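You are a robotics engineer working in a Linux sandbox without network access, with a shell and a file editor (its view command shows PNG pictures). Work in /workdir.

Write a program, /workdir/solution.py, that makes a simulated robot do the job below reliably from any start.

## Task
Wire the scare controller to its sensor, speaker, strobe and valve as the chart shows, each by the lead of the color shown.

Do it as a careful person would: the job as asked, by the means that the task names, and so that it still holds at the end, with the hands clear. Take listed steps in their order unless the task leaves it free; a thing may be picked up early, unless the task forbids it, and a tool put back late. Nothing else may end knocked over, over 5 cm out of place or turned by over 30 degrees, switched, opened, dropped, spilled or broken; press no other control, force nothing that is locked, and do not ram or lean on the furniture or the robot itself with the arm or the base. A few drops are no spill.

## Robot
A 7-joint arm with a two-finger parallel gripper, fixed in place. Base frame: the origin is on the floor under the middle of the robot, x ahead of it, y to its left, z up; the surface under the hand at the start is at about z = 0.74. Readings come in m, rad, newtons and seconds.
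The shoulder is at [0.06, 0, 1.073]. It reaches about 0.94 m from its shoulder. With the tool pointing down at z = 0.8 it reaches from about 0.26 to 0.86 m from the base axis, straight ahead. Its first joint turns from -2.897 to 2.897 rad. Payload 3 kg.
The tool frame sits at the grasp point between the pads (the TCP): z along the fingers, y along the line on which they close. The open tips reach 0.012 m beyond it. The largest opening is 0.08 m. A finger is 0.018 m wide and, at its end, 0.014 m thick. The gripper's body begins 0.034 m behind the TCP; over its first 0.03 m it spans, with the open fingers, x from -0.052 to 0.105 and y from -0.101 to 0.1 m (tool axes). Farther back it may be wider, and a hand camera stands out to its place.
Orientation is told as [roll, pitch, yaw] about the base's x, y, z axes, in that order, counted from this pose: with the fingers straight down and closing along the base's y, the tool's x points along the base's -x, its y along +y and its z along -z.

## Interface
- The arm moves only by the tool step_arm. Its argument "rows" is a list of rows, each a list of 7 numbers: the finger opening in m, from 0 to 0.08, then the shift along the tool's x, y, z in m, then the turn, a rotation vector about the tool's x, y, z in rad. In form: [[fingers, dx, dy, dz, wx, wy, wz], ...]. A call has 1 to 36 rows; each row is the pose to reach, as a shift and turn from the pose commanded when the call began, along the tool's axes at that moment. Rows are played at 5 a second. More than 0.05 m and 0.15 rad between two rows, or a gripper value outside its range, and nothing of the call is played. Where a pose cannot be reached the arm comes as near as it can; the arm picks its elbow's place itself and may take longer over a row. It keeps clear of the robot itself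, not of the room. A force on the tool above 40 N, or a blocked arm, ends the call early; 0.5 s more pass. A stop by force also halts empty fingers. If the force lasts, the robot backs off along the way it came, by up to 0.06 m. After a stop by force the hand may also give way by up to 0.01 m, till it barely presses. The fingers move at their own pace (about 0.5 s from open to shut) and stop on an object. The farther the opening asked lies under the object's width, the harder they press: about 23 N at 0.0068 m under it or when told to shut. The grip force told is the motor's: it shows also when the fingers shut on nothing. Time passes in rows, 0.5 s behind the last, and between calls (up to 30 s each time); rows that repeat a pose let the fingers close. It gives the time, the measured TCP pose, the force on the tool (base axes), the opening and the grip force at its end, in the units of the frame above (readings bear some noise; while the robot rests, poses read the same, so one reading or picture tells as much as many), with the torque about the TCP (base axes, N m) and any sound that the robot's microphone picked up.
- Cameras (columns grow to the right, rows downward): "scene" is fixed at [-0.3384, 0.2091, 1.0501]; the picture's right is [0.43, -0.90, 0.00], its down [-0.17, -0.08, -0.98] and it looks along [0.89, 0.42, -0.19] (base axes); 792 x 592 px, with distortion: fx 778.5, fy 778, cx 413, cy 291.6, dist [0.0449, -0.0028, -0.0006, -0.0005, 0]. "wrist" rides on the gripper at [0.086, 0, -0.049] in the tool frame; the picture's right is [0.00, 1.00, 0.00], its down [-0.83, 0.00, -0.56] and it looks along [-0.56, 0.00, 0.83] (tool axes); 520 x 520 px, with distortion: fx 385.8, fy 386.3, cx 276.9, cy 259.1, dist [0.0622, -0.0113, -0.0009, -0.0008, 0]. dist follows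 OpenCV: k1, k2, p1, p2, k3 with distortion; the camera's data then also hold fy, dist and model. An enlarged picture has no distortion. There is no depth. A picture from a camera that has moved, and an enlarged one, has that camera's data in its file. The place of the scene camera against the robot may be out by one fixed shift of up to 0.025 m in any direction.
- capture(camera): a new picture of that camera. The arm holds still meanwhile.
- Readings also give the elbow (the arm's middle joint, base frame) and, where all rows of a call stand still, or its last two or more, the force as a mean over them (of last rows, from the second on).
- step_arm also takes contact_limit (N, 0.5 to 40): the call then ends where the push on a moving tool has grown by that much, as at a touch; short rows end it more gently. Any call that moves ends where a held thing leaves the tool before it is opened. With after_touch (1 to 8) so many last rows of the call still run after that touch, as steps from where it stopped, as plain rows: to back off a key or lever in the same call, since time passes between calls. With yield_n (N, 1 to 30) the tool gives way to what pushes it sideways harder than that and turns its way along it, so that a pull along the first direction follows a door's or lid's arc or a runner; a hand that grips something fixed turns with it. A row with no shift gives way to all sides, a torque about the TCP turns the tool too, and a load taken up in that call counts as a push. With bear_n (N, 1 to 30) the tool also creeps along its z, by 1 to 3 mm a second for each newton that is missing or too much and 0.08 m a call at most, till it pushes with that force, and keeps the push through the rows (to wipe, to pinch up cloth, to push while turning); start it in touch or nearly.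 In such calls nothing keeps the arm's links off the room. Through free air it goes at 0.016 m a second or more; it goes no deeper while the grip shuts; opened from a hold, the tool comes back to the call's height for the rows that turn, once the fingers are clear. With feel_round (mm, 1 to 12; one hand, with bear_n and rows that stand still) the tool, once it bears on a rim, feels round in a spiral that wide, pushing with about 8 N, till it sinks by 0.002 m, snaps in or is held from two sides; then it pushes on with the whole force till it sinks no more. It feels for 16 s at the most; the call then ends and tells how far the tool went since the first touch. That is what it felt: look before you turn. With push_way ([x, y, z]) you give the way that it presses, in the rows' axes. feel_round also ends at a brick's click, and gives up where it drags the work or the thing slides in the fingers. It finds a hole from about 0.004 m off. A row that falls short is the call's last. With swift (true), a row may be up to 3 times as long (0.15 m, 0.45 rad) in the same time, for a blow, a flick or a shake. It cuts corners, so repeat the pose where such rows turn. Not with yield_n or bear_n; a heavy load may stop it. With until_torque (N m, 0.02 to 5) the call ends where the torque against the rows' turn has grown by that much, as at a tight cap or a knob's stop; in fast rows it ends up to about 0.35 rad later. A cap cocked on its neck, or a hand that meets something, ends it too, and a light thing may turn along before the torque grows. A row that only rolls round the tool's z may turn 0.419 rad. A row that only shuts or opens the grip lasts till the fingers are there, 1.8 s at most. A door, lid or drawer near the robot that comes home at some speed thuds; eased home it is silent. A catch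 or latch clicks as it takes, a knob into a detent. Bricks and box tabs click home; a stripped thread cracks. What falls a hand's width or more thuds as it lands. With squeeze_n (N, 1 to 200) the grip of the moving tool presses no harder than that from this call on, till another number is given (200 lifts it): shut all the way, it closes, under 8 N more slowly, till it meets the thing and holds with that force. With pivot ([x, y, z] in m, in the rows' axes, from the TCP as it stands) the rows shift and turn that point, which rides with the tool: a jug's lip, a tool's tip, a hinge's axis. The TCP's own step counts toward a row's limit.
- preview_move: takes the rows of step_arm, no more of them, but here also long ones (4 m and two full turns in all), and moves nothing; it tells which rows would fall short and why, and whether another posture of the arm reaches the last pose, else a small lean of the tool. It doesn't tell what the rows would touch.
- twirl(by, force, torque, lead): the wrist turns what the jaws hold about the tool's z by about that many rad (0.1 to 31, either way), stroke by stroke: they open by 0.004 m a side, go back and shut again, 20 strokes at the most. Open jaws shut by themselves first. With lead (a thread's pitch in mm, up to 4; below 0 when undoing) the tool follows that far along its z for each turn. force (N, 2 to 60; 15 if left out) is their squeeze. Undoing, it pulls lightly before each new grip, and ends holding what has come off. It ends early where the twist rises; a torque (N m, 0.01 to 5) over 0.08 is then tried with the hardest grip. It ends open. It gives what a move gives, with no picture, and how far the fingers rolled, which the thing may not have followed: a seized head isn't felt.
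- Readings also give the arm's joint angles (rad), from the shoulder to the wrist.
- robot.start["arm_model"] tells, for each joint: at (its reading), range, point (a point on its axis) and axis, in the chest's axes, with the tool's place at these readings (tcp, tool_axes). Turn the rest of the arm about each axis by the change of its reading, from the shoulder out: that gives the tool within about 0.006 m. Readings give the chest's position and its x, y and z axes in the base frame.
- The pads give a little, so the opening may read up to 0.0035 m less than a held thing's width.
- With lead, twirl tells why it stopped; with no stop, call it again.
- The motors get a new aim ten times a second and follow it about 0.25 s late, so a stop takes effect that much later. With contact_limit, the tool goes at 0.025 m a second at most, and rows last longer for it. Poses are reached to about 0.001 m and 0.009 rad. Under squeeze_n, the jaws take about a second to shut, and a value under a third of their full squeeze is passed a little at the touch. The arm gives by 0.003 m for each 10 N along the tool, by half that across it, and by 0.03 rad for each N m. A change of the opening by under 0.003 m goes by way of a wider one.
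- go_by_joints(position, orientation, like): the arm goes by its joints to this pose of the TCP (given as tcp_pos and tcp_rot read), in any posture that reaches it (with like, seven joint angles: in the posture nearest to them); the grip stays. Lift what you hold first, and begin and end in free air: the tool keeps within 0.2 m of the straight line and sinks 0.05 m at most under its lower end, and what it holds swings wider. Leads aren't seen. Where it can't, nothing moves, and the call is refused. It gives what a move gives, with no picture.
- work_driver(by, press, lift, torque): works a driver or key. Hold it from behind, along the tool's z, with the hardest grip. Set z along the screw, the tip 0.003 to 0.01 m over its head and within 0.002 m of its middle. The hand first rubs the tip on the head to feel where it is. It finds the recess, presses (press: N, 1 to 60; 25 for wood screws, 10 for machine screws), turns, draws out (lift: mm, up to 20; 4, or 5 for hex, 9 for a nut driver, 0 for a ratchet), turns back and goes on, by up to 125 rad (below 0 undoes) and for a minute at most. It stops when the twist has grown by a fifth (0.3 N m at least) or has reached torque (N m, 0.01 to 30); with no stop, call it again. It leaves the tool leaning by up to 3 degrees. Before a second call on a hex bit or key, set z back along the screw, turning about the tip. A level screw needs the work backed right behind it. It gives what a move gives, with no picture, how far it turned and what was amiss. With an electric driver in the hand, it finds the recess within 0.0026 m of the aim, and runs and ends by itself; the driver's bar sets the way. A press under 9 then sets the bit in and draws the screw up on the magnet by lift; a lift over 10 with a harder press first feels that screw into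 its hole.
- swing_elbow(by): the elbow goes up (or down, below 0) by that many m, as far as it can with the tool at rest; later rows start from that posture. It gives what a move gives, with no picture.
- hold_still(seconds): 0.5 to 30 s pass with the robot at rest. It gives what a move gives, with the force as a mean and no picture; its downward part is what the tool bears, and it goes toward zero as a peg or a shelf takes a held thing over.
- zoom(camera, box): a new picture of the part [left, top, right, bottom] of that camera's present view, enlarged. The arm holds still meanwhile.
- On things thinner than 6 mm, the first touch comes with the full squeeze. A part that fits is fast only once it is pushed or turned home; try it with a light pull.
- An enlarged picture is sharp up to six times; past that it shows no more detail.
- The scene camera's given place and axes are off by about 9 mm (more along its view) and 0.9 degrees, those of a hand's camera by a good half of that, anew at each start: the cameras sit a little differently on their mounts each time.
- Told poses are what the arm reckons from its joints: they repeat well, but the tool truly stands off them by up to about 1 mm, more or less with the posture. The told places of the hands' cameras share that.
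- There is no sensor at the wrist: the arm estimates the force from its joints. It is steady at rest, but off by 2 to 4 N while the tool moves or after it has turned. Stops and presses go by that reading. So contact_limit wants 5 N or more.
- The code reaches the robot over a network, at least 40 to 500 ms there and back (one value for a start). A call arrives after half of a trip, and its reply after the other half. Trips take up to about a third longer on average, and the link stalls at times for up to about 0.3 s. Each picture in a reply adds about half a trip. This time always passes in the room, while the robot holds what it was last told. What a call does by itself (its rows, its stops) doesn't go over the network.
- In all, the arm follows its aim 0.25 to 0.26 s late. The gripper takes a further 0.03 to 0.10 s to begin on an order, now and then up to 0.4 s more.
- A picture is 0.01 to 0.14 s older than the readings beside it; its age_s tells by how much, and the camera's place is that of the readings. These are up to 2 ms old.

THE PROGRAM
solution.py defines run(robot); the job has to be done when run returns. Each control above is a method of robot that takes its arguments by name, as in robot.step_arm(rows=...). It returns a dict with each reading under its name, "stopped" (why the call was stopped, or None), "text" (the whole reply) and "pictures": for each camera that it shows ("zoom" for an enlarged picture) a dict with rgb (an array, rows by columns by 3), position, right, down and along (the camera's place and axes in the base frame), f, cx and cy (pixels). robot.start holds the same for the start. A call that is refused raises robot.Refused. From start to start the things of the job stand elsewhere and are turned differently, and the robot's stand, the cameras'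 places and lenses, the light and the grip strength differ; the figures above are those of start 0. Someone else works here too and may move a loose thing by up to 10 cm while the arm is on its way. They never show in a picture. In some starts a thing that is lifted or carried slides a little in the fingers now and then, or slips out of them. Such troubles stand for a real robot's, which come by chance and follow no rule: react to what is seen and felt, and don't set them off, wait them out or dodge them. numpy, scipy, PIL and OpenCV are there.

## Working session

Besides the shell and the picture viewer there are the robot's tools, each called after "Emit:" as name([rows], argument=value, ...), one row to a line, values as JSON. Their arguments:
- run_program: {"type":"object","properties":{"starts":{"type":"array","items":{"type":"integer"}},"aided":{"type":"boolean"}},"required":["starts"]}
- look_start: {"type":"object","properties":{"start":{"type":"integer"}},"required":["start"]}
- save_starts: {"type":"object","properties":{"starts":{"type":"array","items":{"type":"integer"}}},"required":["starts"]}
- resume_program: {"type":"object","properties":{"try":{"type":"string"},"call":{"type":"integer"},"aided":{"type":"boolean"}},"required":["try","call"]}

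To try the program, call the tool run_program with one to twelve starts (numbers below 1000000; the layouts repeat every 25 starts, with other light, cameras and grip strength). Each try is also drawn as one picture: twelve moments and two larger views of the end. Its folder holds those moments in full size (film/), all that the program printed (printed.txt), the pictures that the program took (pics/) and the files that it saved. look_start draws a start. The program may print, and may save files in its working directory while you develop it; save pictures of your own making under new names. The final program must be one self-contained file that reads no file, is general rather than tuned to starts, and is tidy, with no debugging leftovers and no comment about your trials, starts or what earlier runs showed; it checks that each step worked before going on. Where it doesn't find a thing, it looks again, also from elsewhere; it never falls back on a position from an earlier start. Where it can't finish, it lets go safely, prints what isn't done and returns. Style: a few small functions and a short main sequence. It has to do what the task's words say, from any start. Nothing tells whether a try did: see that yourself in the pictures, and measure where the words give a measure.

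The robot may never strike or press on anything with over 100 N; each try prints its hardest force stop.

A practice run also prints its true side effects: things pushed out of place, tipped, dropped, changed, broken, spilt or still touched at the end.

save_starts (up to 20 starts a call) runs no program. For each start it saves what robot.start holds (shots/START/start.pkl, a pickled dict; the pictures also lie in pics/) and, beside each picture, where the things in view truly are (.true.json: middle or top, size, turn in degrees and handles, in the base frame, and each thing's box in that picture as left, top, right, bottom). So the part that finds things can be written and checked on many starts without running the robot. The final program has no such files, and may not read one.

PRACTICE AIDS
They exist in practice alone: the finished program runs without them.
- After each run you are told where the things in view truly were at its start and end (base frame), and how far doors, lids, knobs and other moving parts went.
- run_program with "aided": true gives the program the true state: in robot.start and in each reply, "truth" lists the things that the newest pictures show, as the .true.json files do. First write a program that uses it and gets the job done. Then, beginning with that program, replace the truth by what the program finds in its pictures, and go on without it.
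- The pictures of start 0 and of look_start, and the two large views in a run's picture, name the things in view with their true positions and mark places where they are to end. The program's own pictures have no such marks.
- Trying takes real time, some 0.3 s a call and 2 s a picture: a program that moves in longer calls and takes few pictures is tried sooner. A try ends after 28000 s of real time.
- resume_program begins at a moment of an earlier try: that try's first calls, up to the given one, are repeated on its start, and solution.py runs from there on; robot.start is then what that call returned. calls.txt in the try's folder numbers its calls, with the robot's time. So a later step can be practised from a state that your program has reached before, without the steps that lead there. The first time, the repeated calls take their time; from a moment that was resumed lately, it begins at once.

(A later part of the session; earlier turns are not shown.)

View /workdir/pics/w.png

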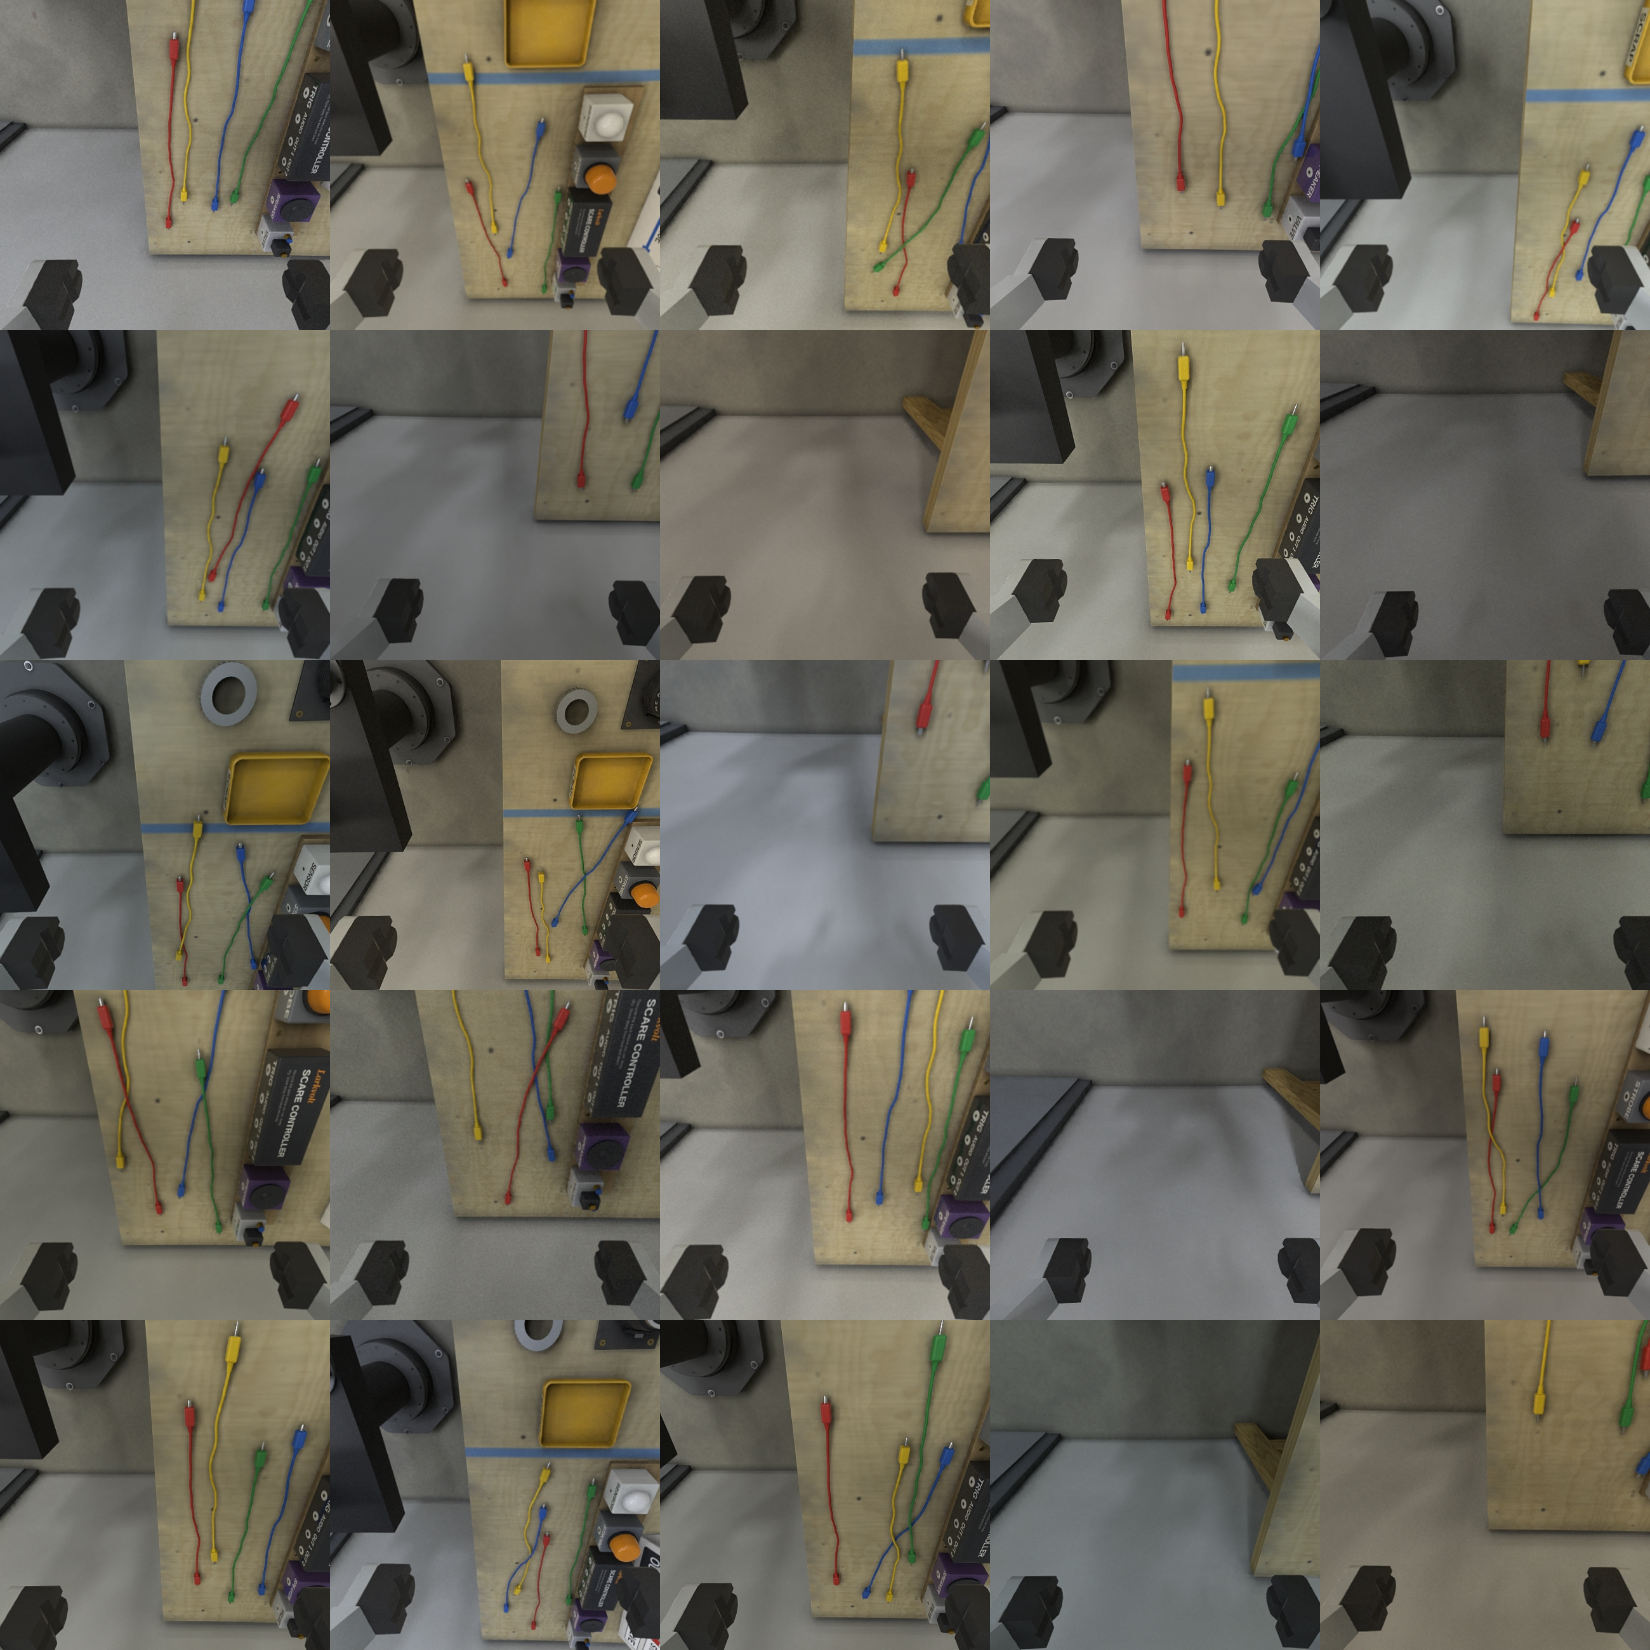

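```bash
mkdir -p /workdir/dev; cd /workdir; cat > dev/base.py <<'E'
import numpy as np, cv2, pickle, time
from scipy.spatial.transform import Rotation as Rot
DOWN=np.diag([-1.,1,-1])
LOG=[]
def ori(yaw,pitch=0,roll=0):
    return Rot.from_euler('z',yaw,degrees=True).as_matrix()@DOWN@Rot.from_euler('y',pitch,degrees=True).as_matrix()@Rot.from_euler('x',roll,degrees=True).as_matrix()
class Arm:
    def __init__(s,robot):
        s.r=robot; s.take(robot.start); s.g=0.08
    def take(s,rep):
        if 'tcp_pos' in rep:
            s.rep=rep; s.p=np.array(rep['tcp_pos']); s.R=Rot.from_euler('xyz',rep['tcp_rot']).as_matrix()@DOWN
        return rep
    def move(s,p,R=None,g=None,step=0.04,hold=1,**k):
        if R is None:R=s.R
        if g is not None:s.g=g
        d=s.R.T@(np.array(p)-s.p); w=Rot.from_matrix(s.R.T@R).as_rotvec()
        n=int(max(1,np.ceil(np.linalg.norm(d)/step),np.ceil(np.linalg.norm(w)/0.13)))
        rows=[[s.g,*map(float,d*i/n),*map(float,w*i/n)] for i in range(1,n+1)]
        rows+=rows[-1:]*hold
        rep=s.take(s.r.step_arm(rows=rows,**k))
        print('move err',np.round((s.p-p)*1000,1),np.round(Rot.from_matrix(s.R.T@R).as_rotvec(),4),rep['stopped'],rep['force'],rep['grip_width'],rep['t'],list(rep['pictures']))
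        return rep
    def cap(s,name,box=None,cam='wrist'):
        rep=s.take(s.r.zoom(camera=cam,box=box) if box else s.r.capture(camera=cam))
        pic=list(rep['pictures'].values())[0]
        LOG.append(dict(name=name,pic=pic,p=s.p.copy(),R=s.R.copy(),rep={k:v for k,v in rep.items() if k!='pictures'}))
        return rep
def save(): pickle.dump(LOG,open('log.pkl','wb'))
E
cat dev/base.py > solution.py; cat >> solution.py <<'E'
def run(robot):
    a=Arm(robot)
    print(robot.start.get('truth'))
    print(a.move([0.42,0.42,1.10],ori(90,15))['text'])
    print(a.cap('over')['text'])
    a.move([0.42,0.50,1.15],ori(90,30)); a.cap('over2')
    a.move([0.42,0.45,0.95],ori(90,-15)); a.cap('chart')
    for x in (0.27,0.42,0.56):
        a.move([x,0.54,0.84],ori(90)); a.cap('near')
        r=a.cap('nearz',[130,150,390,410]); print(r['text'],{k:(v if k!='rgb' else v.shape) for k,v in r['pictures']['zoom'].items()})
    a.move([0.36,0.55,0.84],ori(55)); a.cap('near')
    a.move([0.48,0.55,0.84],ori(125)); a.cap('near')
    a.move([0.42,0.58,0.80],ori(90),g=0.013); a.cap('near'); a.cap('nearz',[190,340,360,510])
    a.move([0.42,0.55,0.85],ori(90),g=0.03)
    a.move([0.246,0.545,0.80],ori(180)); a.cap('plug');a.cap('plugz',[190,230,360,400])
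    a.move([0.246,0.545,0.80],ori(90)); a.cap('plug');r=a.cap('plugz',[190,230,360,400]); print(r.get('truth'))
    a.cap('sc',cam='scene')
    a.move([0.3,0.45,1.0],ori(90))
    save()
E
```

```text
(no output)
```

Emit:
run_program(starts=[0], aided=true)

```text
start 0: the program ran to its end; ended at 31 s after 31 calls; force stops 0; side effects: none; picture: runs/004_start0/film.png
truly, at the start (base frame, m): yellow lead middle [0.399, 0.471, 0.743]; yellow plug middle [0.216, 0.473, 0.746], turned -24.0 degrees; yellow plug middle [0.582, 0.469, 0.746], turned 6.0 degrees; green lead middle [0.406, 0.6, 0.743]; green plug middle [0.224, 0.625, 0.746], turned 1.0 degrees; green plug middle [0.587, 0.575, 0.746], turned 10.0 degrees; red lead middle [0.483, 0.442, 0.743]; red plug middle [0.302, 0.448, 0.746], turned -5.0 degrees; red plug middle [0.663, 0.436, 0.746], turned -21.0 degrees; blue lead middle [0.426, 0.541, 0.743]; blue plug middle [0.246, 0.545, 0.746], turned 16.0 degrees; blue plug middle [0.607, 0.537, 0.746], turned 2.0 degrees
truly, at the end (base frame, m): yellow lead middle [0.399, 0.471, 0.743]; yellow plug middle [0.216, 0.473, 0.746], turned -24.0 degrees; yellow plug middle [0.582, 0.469, 0.746], turned 6.0 degrees; green lead middle [0.406, 0.6, 0.743]; green plug middle [0.224, 0.625, 0.746], turned 1.0 degrees; green plug middle [0.587, 0.575, 0.746], turned 10.0 degrees; red lead middle [0.483, 0.442, 0.743]; red plug middle [0.302, 0.448, 0.746], turned -5.0 degrees; red plug middle [0.663, 0.436, 0.746], turned -21.0 degrees; blue lead middle [0.426, 0.541, 0.743]; blue plug middle [0.246, 0.545, 0.746], turned 16.0 degrees; blue plug middle [0.607, 0.537, 0.746], turned 2.0 degrees; scrap tray middle [0.045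, 0.57, 0.752], turned 0.0 degrees
, -1.7, -1.8] 0.0129 20.4 []
move err [ 0.2 -0.4  0.3] [-0.003   0.002   0.0002] None [-1.0, -2.1, -2.3] 0.0298 21.8 []
move err [ 0.4  0.4 -0.6] [ 0.002  -0.002   0.0016] None [-1.3, -2.6, -2.8] 0.0298 25.2 []
move err [-1.  -0.2  0.2] [0.004  0.004  0.0002] None [-1.2, -1.5, -2.4] 0.0298 28.8 []
[{'name': 'yellow lead', 'centre': [0.399, 0.471, 0.743], 'corners': [[0.239, 0.473, 0.746], [0.239, 0.473, 0.746], [0.559, 0.47, 0.746], [0.559, 0.47, 0.746]], 'top_z': 0.746}, {'name': 'yellow plug', 'centre': [0.216, 0.473, 0.746], 'size': [0.013, 0.013, 0.05], 'yaw': -24.0, 'tilt': 90, 'foot_top_z': [0.74, 0.753]}, {'name': 'yellow plug', 'centre': [0.582, 0.469, 0.746], 'size': [0.013, 0.013, 0.05], 'yaw': 6.0, 'tilt': 90, 'foot_top_z': [0.74, 0.753]}, {'name': 'green lead', 'centre': [0.406, 0.6, 0.743], 'corners': [[0.247, 0.622, 0.746], [0.564, 0.578, 0.746], [0.564, 0.578, 0.746], [0.247, 0.622, 0.746]], 'top_z': 0.746}, {'name': 'green plug', 'centre': [0.224, 0.625, 0.746], 'size': [0.013, 0.013, 0.05], 'yaw': 1.0, 'tilt': 90, 'foot_top_z': [0.74, 0.753]}, {'name': 'green plug', 'centre': [0.587, 0.575, 0.746], 'size': [0.013, 0.013, 0.05], 'yaw': 10.0, 'tilt': 90, 'foot_top_z': [0.74, 0.753]}, {'name': 'red lead', 'centre': [0.483, 0.442, 0.743], 'corners': [[0.323, 0.447, 0.746], [0.323, 0.447, 0.746], [0.642, 0.437, 0.746], [0.642, 0.437, 0.746]], 'top_z': 0.746}, {'name': 'red plug', 'centre': [0.302, 0.448, 0.746], 'size': [0.013, 0.013, 0.046], 'yaw': -5.0, 'tilt': 90, 'foot_top_z': [0.74, 0.753]}, {'name': 'red plug', 'centre': [0.663, 0.436, 0.746], 'size': [0.013, 0.013, 0.046], 'yaw': -21.0, 'tilt': 90, 'foot_top_z': [0.74, 0.753]}, {'name': 'blue lead', 'centre': [0.426, 0.541, 0.743], 'corners': [[0.266, 0.544, 0.746], [0.586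, 0.537, 0.746], [0.586, 0.537, 0.746], [0.266, 0.544, 0.746]], 'top_z': 0.746}, {'name': 'blue plug', 'centre': [0.246, 0.545, 0.746], 'size': [0.013, 0.013, 0.046], 'yaw': 16.0, 'tilt': 90, 'foot_top_z': [0.74, 0.753]}, {'name': 'blue plug', 'centre': [0.607, 0.537, 0.746], 'size': [0.013, 0.013, 0.046], 'yaw': 2.0, 'tilt': 90, 'foot_top_z': [0.74, 0.753]}, {'name': 'scrap tray', 'centre': [0.045, 0.57, 0.752], 'size': [0.1, 0.12, 0.024], 'yaw': 0.0, 'tilt': 0, 'foot_top_z': [0.74, 0.764]}, {'name': 'wiring chart', 'centre': [0.369, 0.885, 0.873], 'size': [0.42, 0.193, 0.265], 'yaw': -13.0, 'tilt': 0, 'foot_top_z': [0.74, 1.005]}]
move err [0.1 0.4 0.2] [-0.002   0.      0.0022] None [-1.3, -1.4, -2.1] 0.0298 31.1 []
```

```bash
cd /workdir; ls runs/004_start0 runs/004_start0/pics; cut -c1-600 runs/004_start0/printed.txt | sed -n 2,50p; cat > dev/mont.py <<'E'
import sys,cv2,numpy as np
def mont(ims,out,cols=3,size=520,labels=None):
    o=[]
    for i,im in enumerate(ims):
        im=cv2.resize(im,(size,size) if np.isscalar(size) else size,interpolation=cv2.INTER_AREA)
        if labels: cv2.putText(im,str(labels[i]),(3,14),0,0.5,(255,255,0),1)
        o.append(im)
    while len(o)%cols:o.append(np.zeros_like(o[0]))
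    cv2.imwrite(out,np.vstack([np.hstack(o[i:i+cols]) for i in range(0,len(o),cols)]))
if __name__=='__main__':
    mont([cv2.imread(f) for f in sys.argv[4:]],sys.argv[1],int(sys.argv[2]),int(sys.argv[3]),[f.split('/')[-1] for f in sys.argv[4:]])
E
python3 -c "
import pickle,sys
sys.path.insert(0,'dev')
from mont import *
L=pickle.load(open('runs/004_start0/log.pkl','rb'))
print([(l['name'],l['pic']['rgb'].shape) for l in L])
mont([l['pic']['rgb'][...,::-1] for l in L[:9]],'pics/a.png')
mont([l['pic']['rgb'][...,::-1] for l in L[9:]],'pics/b.png')
"
```

```text
runs/004_start0:
calls.txt
film
film.png
log.pkl
pics
printed.txt
solution.py

runs/004_start0/pics:
000_scene.json
000_scene.png
000_wrist.json
000_wrist.png
002_wrist.json
002_wrist.png
004_wrist.json
004_wrist.png
007_wrist.json
007_wrist.png
009_wrist.json
009_wrist.png
010_zoom.json
010_zoom.png
012_wrist.json
012_wrist.png
013_zoom.json
013_zoom.png
016_wrist.json
016_wrist.png
017_zoom.json
017_zoom.png
019_wrist.json
019_wrist.png
022_wrist.json
022_wrist.png
024_wrist.json
024_wrist.png
025_zoom.json
025_zoom.png
029_wrist.json
029_wrist.png
030_zoom.json
030_zoom.png
032_wrist.json
032_wrist.png
033_zoom.json
033_zoom.png
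034_scene.json
034_scene.png
move err [ 0.  -0.5  0. ] [ 0.0024 -0.0032  0.0021] None [-2.8, -2.2, -2.0] 0.08 3.4 []
t: 3.4
tcp_pos: [0.42, 0.4195, 1.1]
tcp_rot: [0.003, 0.265, 1.573]
force: [-2.8, -2.2, -2.0]
wrist_torque: [-0.21, -0.4, 0.05]
grip_width: 0.08
finger_force: 0.0
joint angles: [0.92, 0.124, -0.002, 1.806, -0.159, 1.428, -0.616]
elbow: [0.1331, 0.0961, 1.3761]
joints allow a turn about the tool's z of: [2.618, -2.967]
chest position: [-0.0, 0.0001, 1.073]
chest axes: [[1.0, 0.0, 0.0], [0.0, 1.0, 0.0], [0.0, 0.0, 1.0]]
taken
move err [-0.1  0.2 -0.2] [ 0.0009  0.0016 -0.0016] None [-2.4, -2.4, -2.2] 0.08 4.9 []
move err [0.7 0.4 1.1] [ 0.0013  0.0002 -0.0027] None [-1.7, -2.5, -2.0] 0.08 7.2 []
move err [ 0.2 -0.2 -1.3] [-0.007  -0.002   0.0002] None [-1.8, -1.6, -0.9] 0.08 9.4 []
2.01 times; it has an f, cx and cy of its own {'position': array([0.2703, 0.4533, 0.8877]), 'right': array([-1.    , -0.0021, -0.0072]), 'down': array([-0.0059,  0.8277,  0.5611]), 'along': array([ 0.0048,  0.5611, -0.8277]), 'f': 777.3, 'cx': 293.1, 'cy': 218.4, 'age_s': 0.049, 'rgb': (520, 520, 3)}
move err [ 0.2  0.  -0.5] [0.     0.003  0.0022] None [-2.3, -1.5, -2.0] 0.08 11.4 []
2.01 times; it has an f, cx and cy of its own {'position': array([0.4208, 0.4534, 0.888 ]), 'right': array([-1.    , -0.0028, -0.0013]), 'down': array([-0.003 ,  0.8252,  0.5648]), 'along': array([-6.000e-04,  5.648e-01, -8.252e-01]), 'f': 777.3, 'cx': 293.1, 'cy': 218.4, 'age_s': 0.039, 'rgb': (520, 520, 3)}
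move err [-0.2 -0.4 -0.3] [0.     0.003  0.0022] None [-0.5, -1.9, -1.7] 0.08 13.4 []
2.01 times; it has an f, cx and cy of its own {'position': array([0.5602, 0.4532, 0.8883]), 'right': array([-1.    , -0.0028, -0.0011]), 'down': array([-0.0029,  0.8252,  0.5649]), 'along': array([-6.000e-04,  5.649e-01, -8.252e-01]), 'f': 777.3, 'cx': 293.1, 'cy': 218.4, 'age_s': 0.039, 'rgb': (520, 520, 3)}
move err [0.3 1.4 0.7] [ 0.004  -0.005  -0.0029] None [0.1, -1.5, -1.9] 0.08 15.6 []
move err [-0.2 -0.3  0.6] [-0.     -0.005   0.0003] None [-1.5, -1.7, -1.8] 0.08 18.5 []
move err [-0.4  0.6 -0.2] [0.003  0.003  0.0002] None [-0.3, -1.7, -1.8] 0.0129 20.4 []
move err [ 0.2 -0.4  0.3] [-0.003   0.002   0.0002] None [-1.0, -2.1, -2.3] 0.0298 21.8 []
move err [ 0.4  0.4 -0.6] [ 0.002  -0.002   0.0016] None [-1.3, -2.6, -2.8] 0.0298 25.2 []
move err [-1.  -0.2  0.2] [0.004  0.004  0.0002] None [-1.2, -1.5, -2.4] 0.0298 28.8 []
[{'name': 'yellow lead', 'centre': [0.399, 0.471, 0.743], 'corners': [[0.239, 0.473, 0.746], [0.239, 0.473, 0.746], [0.559, 0.47, 0.746], [0.559, 0.47, 0.746]], 'top_z': 0.746}, {'name': 'yellow plug', 'centre': [0.216, 0.473, 0.746], 'size': [0.013, 0.013, 0.05], 'yaw': -24.0, 'tilt': 90, 'foot_top_z': [0.74, 0.753]}, {'name': 'yellow plug', 'centre': [0.582, 0.469, 0.746], 'size': [0.013, 0.013, 0.05], 'yaw': 6.0, 'tilt': 90, 'foot_top_z': [0.74, 0.753]}, {'name': 'green lead', 'centre': [0.406, 0.6, 0.743], 'corners': [[0.247, 0.622, 0.746], [0.564, 0.578, 0.746], [0.564, 0.578, 0.746], [0.
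move err [0.1 0.4 0.2] [-0.002   0.      0.0022] None [-1.3, -1.4, -2.1] 0.0298 31.1 []
[('over', (520, 520, 3)), ('over2', (520, 520, 3)), ('chart', (520, 520, 3)), ('near', (520, 520, 3)), ('nearz', (520, 520, 3)), ('near', (520, 520, 3)), ('nearz', (520, 520, 3)), ('near', (520, 520, 3)), ('nearz', (520, 520, 3)), ('near', (520, 520, 3)), ('near', (520, 520, 3)), ('near', (520, 520, 3)), ('nearz', (520, 520, 3)), ('plug', (520, 520, 3)), ('plugz', (520, 520, 3)), ('plug', (520, 520, 3)), ('plugz', (520, 520, 3)), ('sc', (592, 792, 3))]
```

View /workdir/pics/a.png

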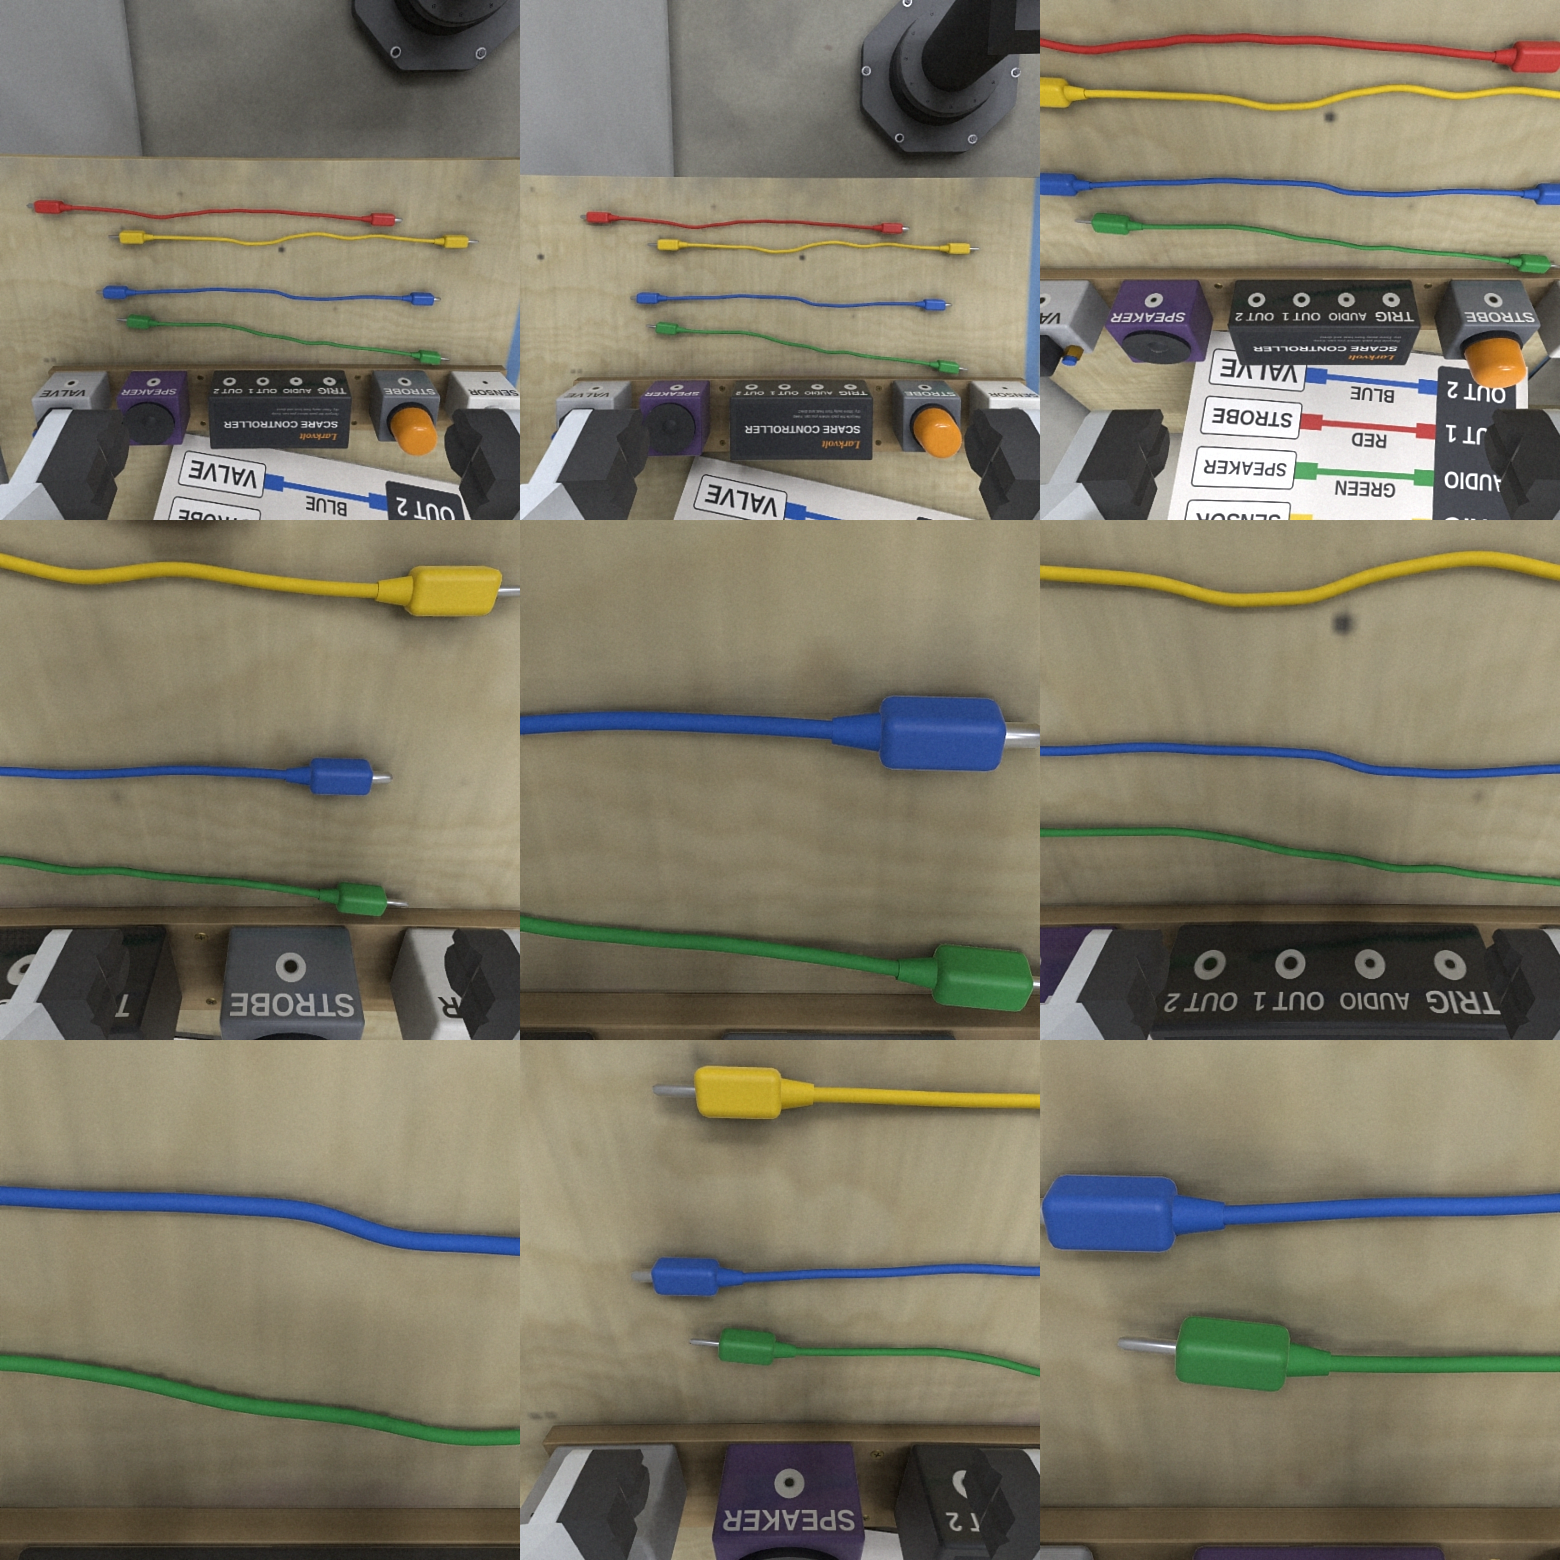

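View /workdir/pics/b.png

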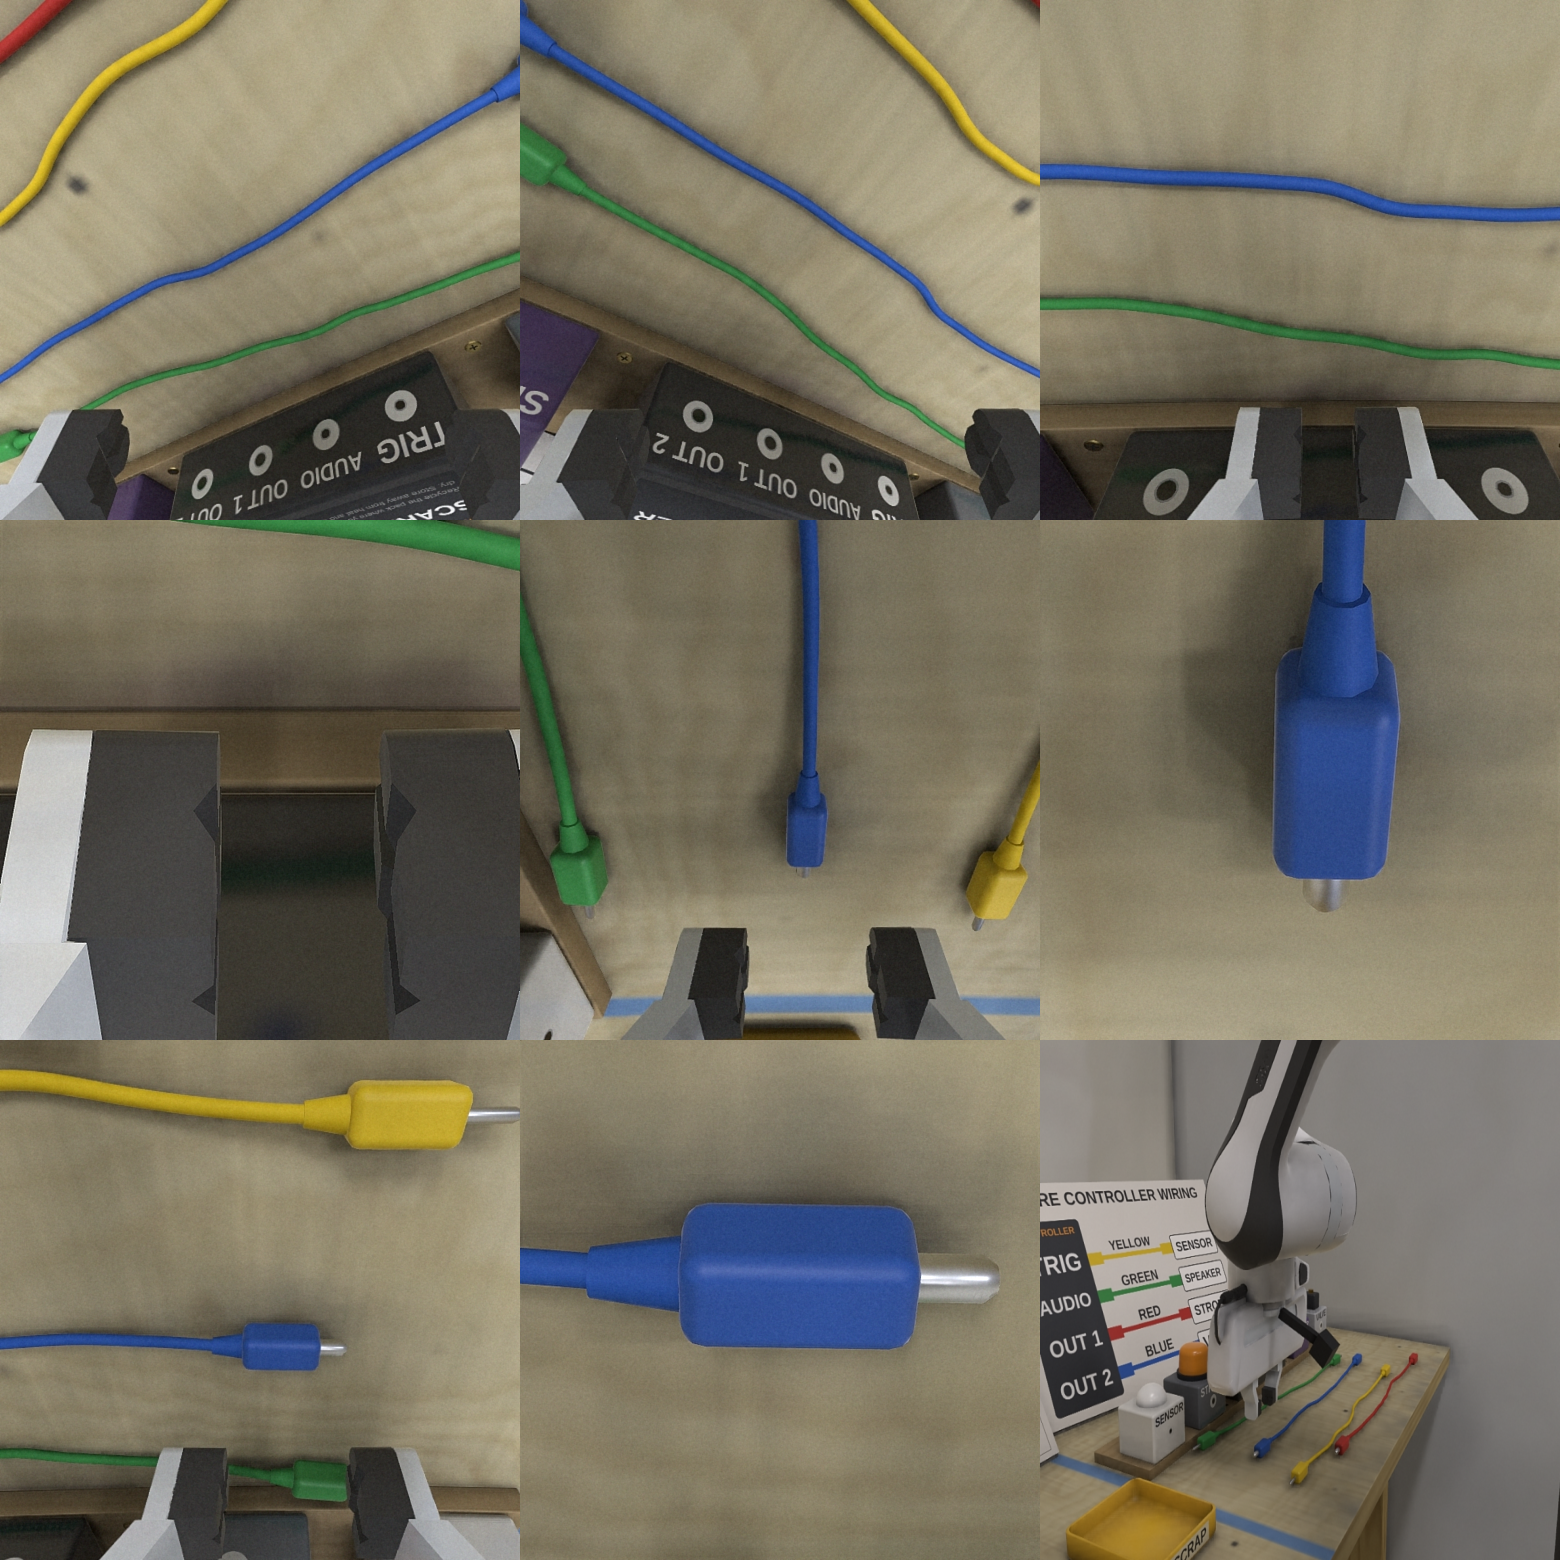

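```bash
cd /workdir; cat > dev/ba0.py <<'E'
import pickle,numpy as np,cv2
from scipy.optimize import least_squares
from scipy.spatial.transform import Rotation as Rot
L=pickle.load(open('runs/004_start0/log.pkl','rb'))
for l in L[:12]:
    p=l['pic']; C=np.array([p['right'],p['down'],p['along']]).T
    print(np.round(l['R'].T@(p['position']-l['p']),4),np.round((l['R'].T@C)[:,2],4))
# jacks: 0 sensor 1 strobe 2 trig 3 audio 4 o1 5 o2 6 spk 7 valve
obs={0:{0:(486,382),1:(400,382),2:(329,381),3:(296,381),4:(263,381),5:(229,381),6:(153,382),7:(74,382)},
2:{1:(453,300),2:(351,300),3:(306,300),4:(261,300),5:(216,300),6:(113,300),7:(8,300)},
3:{1:(290,446)},5:{2:(409,444),3:(330,443),4:(250,443),5:(169,443)},7:{6:(269,442)},
9:{2:(400,405),3:(326,434),4:(260,460),5:(202,483)},10:{5:(177,415),4:(249,443),3:(312,468),2:(369,491)},11:{5:(126,490),2:(465,490)}}
O=[]
for i,o in obs.items():
    p=L[i]['pic'];g=cv2.GaussianBlur(p['rgb'].mean(2),(0,0),0.7)
    for j,(u,v) in o.items():
        n=cv2.undistortPoints(np.array([[[u,v]]],float),np.array([[p['f'],0,p['cx']],[0,p['fy'],p['cy']],[0,0,1]]),p['dist'])[0,0]
        O.append((i,j,n))
def res(x):
    r=[]
    for i,j,n in O:
        p=L[i]['pic'];C=np.array([p['right'],p['down'],p['along']]).T
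        q=Rot.from_rotvec(x[3:6]).inv().apply(C.T@(x[6+3*j:9+3*j]-p['position'])-x[:3])
        r+=list((q[:2]/q[2]-n)*386)
    return np.r_[r,x[:3]/0.005*.5,x[3:6]/0.01*.5]
s=least_squares(res,np.r_[np.zeros(6),np.tile([.4,.65,.77],8)])
print(np.round(s.x[:6],4),np.round(s.x[6:].reshape(-1,3),4),s.fun.std())
E
python3 dev/ba0.py
```

```text
[ 0.0864 -0.0002 -0.0488] [-0.5624  0.      0.8269]
[ 0.0865 -0.0004 -0.049 ] [-0.5631 -0.002   0.8264]
[ 0.0865 -0.0004 -0.0488] [-5.618e-01  4.000e-04  8.272e-01]
[ 0.0866 -0.0003 -0.0488] [-0.5626  0.0009  0.8267]
[ 0.0866 -0.0004 -0.0488] [-0.5628  0.0009  0.8266]
[ 0.0865 -0.0004 -0.0488] [-5.623e-01 -5.000e-04  8.270e-01]
[ 0.0865 -0.0004 -0.0488] [-5.623e-01 -6.000e-04  8.269e-01]
[ 0.0863 -0.0003 -0.0489] [-5.624e-01 -5.000e-04  8.269e-01]
[ 0.0863 -0.0002 -0.0489] [-5.624e-01 -6.000e-04  8.269e-01]
[ 0.0861 -0.0007 -0.0491] [-0.5626 -0.0011  0.8267]
[ 0.0864  0.0002 -0.0486] [-5.612e-01  2.000e-04  8.277e-01]
[ 0.0868 -0.0006 -0.0486] [-0.5623  0.      0.8269]
[-0.0046 -0.0042  0.0011 -0.0074  0.0095 -0.0047] [[ 60.7842 -68.4557  93.3185]
 [  0.2666   0.6392   0.7756]
 [  0.3559   0.6386   0.776 ]
 [  0.3959   0.6394   0.7757]
 [  0.4363   0.6393   0.7758]
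 [  0.4767   0.6396   0.7754]
 [  0.5663   0.6392   0.7756]
 [  0.6571   0.6408   0.774 ]] 0.5264010612199562
```

```bash
cd /workdir; cat dev/base.py > solution.py; cat >> solution.py <<'E'
def run(robot):
    a=Arm(robot)
    P=-18
    for x in (0.176,0.436):
        a.move([x,0.57,0.83],ori(90,P)); a.cap('z',[230,370,350,490])
    a.move([0.62,0.55,0.83],ori(90,P,0)); a.cap('z')
    a.move([0.4,0.5,0.85],ori(180,0),g=0.03); a.cap('sc',[300,100,700,500],cam='scene')
    a.move([0.25,0.545,0.80],ori(179,P),g=0.03); a.cap('pre')
    a.move([0.25,0.545,0.765],ori(179,P),step=0.01)
    a.move([0.25,0.545,0.745],ori(179,P),step=0.002,contact_limit=6); print(a.p)
    a.move(a.p+[0,0,0.002],ori(179,P)); print(a.p); a.cap('down')
    a.move(a.p,g=0.0,hold=3); print(a.rep['text']); a.cap('held',[190,330,380,520])
    a.move(a.p+[0,0,0.05],step=0.02); a.cap('held',[190,330,380,520])
    a.move([0.4767,0.57,0.82],ori(90,P),step=0.02); a.cap('held'); a.cap('held',[190,330,380,520])
    a.move([0.4767,0.60,0.785],ori(90,P),step=0.02); a.move([0.4767,0.60,0.785],ori(90,P),step=0.02); a.cap('held',[190,330,380,520]); r=a.cap('sc',[250,250,500,500],cam='scene')
    print(a.p,[t for t in r['truth'] if t['name']=='blue plug'])
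    for i in range(14):
        r=a.move(a.p+[0,0.002,0],step=0.002,hold=2); print(a.p,r['wrist_torque'],r.get('sound'),[k for k in r if k not in robot.start])
        if r['force'][1]<-22: break
    print(r['text'])
    a.cap('held',[190,330,380,520]); r=a.cap('sc',[250,250,500,500],cam='scene')
    print(a.p,[t for t in r['truth'] if t['name']=='blue plug'])
    a.move(a.p,g=0.03,hold=2)
    a.move(a.p+[0,-0.02,0.05],step=0.02); a.cap('after')
    a.move([0.42,0.50,1.1],ori(90,30),g=0.08); a.cap('over2')
    save()
E
cat > dev/show.py <<'E'
import pickle,sys,glob
from mont import *
d=sorted(glob.glob('runs/%s*'%sys.argv[1]))[-1]
L=pickle.load(open(d+'/log.pkl','rb'))
idx=eval(sys.argv[2]) if len(sys.argv)>2 else range(len(L))
mont([L[i]['pic']['rgb'][...,::-1].copy() for i in idx],'pics/a.png',int(sys.argv[3]) if len(sys.argv)>3 else 4,int(sys.argv[4]) if len(sys.argv)>4 else 380,[f"{i} {L[i]['name']}" for i in idx])
E
```

```text
(no output)
```

Emit:
run_program(starts=[0], aided=true)

```text
start 0: the program ran to its end; ended at 50 s after 46 calls; force stops 1, the hardest at 40 N; side effects: none; picture: runs/005_start0/film.png
truly, at the start (base frame, m): yellow lead middle [0.399, 0.471, 0.743]; yellow plug middle [0.216, 0.473, 0.746], turned -24.0 degrees; yellow plug middle [0.582, 0.469, 0.746], turned 6.0 degrees; green lead middle [0.406, 0.6, 0.743]; green plug middle [0.224, 0.625, 0.746], turned 1.0 degrees; green plug middle [0.587, 0.575, 0.746], turned 10.0 degrees; red lead middle [0.483, 0.442, 0.743]; red plug middle [0.302, 0.448, 0.746], turned -5.0 degrees; red plug middle [0.663, 0.436, 0.746], turned -21.0 degrees; blue lead middle [0.426, 0.541, 0.743]; blue plug middle [0.246, 0.545, 0.746], turned 16.0 degrees;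 blue plug middle [0.607, 0.537, 0.746], turned 2.0 degrees
truly, at the end (base frame, m): yellow lead middle [0.399, 0.471, 0.743]; yellow plug middle [0.216, 0.473, 0.746], turned -24.0 degrees; yellow plug middle [0.582, 0.469, 0.746], turned 6.0 degrees; green lead middle [0.406, 0.6, 0.743]; green plug middle [0.224, 0.625, 0.746], turned 1.0 degrees; green plug middle [0.587, 0.575, 0.746], turned 10.0 degrees; red lead middle [0.483, 0.442, 0.743]; red plug middle [0.302, 0.448, 0.746], turned -5.0 degrees; red plug middle [0.663, 0.436, 0.746], turned -21.0 degrees; blue lead middle [0.426, 0.541, 0.743]; blue plug middle [0.246, 0.545, 0.746], turned 16.0 degrees; blue plug middle [0.607, 0.537, 0.746], turned 2.0 degrees
9, -0.12] None ['mean force', "joints allow a turn about the tool's z of"]
move err [ 0.2  0.3 -0.2] [0. 0. 0.] None [-0.1, 0.6, -0.2] 0.0 37.1 []
[0.4766 0.6165 0.7853] [-0.01, -0.1, -0.17] None ['mean force', "joints allow a turn about the tool's z of"]
move err [0.1 0.2 0.1] [0. 0. 0.] None [0.1, 0.8, 0.2] 0.0 38.5 []
[0.4767 0.6187 0.7854] [0.0, -0.04, -0.21] None ['mean force', "joints allow a turn about the tool's z of"]
move err [0.2 0.  0.2] [0. 0. 0.] None [-0.8, 0.4, 0.7] 0.0 39.9 []
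[0.4769 0.6207 0.7856] [-0.02, -0.09, -0.23] None ['mean force', "joints allow a turn about the tool's z of"]
move err [-1.  -0.3  0. ] [0. 0. 0.] None [-1.0, -0.4, 0.8] 0.0 41.2 []
[0.4759 0.6224 0.7856] [0.09, -0.01, -0.19] None ['mean force', "joints allow a turn about the tool's z of"]
move err [ 1.   0.1 -0.7] [0. 0. 0.] None [-0.3, -0.6, 0.8] 0.0 42.6 []
[0.4769 0.6245 0.7849] [0.08, 0.02, -0.07] None ['mean force', "joints allow a turn about the tool's z of"]
move err [-0.3 -0.7  0.4] [0. 0. 0.] None [-0.7, 0.7, 0.1] 0.0 44.0 []
[0.4766 0.6258 0.7853] [0.01, -0.07, -0.13] None ['mean force', "joints allow a turn about the tool's z of"]
move err [ 0.1 -0.4 -0.2] [0. 0. 0.] None [-0.7, -2.5, 0.8] 0.0 45.4 []
[0.4767 0.6274 0.7851] [0.06, -0.05, -0.15] None ['mean force', "joints allow a turn about the tool's z of"]
t: 45.4
tcp_pos: [0.4767, 0.6274, 0.7851]
tcp_rot: [0.003, -0.314, 1.571]
force: [-0.7, -2.5, 0.8]
mean force: [-0.68, -2.29, 0.9]
wrist_torque: [0.06, -0.05, -0.15]
grip_width: 0.0
finger_force: 18.3
joint angles: [0.691, 0.96, 0.326, 1.501, -0.131, 0.471, -0.611]
elbow: [0.2769, 0.214, 1.1898]
joints allow a turn about the tool's z of: [3.142, -3.491]
chest position: [-0.0, -0.0, 1.073]
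chest axes: [[1.0, 0.0, 0.0], [0.0, 1.0, 0.0001], [0.0, -0.0001, 1.0]]
[0.4767 0.6274 0.7851] [{'name': 'blue plug', 'centre': [0.246, 0.545, 0.746], 'size': [0.013, 0.013, 0.046], 'yaw': 16.0, 'tilt': 90, 'foot_top_z': [0.74, 0.753]}, {'name': 'blue plug', 'centre': [0.607, 0.537, 0.746], 'size': [0.013, 0.013, 0.046], 'yaw': 2.0, 'tilt': 90, 'foot_top_z': [0.74, 0.753]}]
move err [-3.7 -0.1  0.5] [ 0.0049 -0.005   0.0028] stopped in row 1: the force on the tool passed its limit at 40 N (the readings are from after the stop); the commanded pose is now the measured one [1.9, -4.8, 1.3] 0.0264 46.5 []
move err [-1.2  0.9 -1.6] [-0.0023  0.002  -0.0009] None [0.2, 0.9, 0.6] 0.03 47.8 []
move err [0.  0.2 0.6] [0.0024 0.0036 0.0028] None [-1.5, 0.0, 0.7] 0.0796 50.3 []
```

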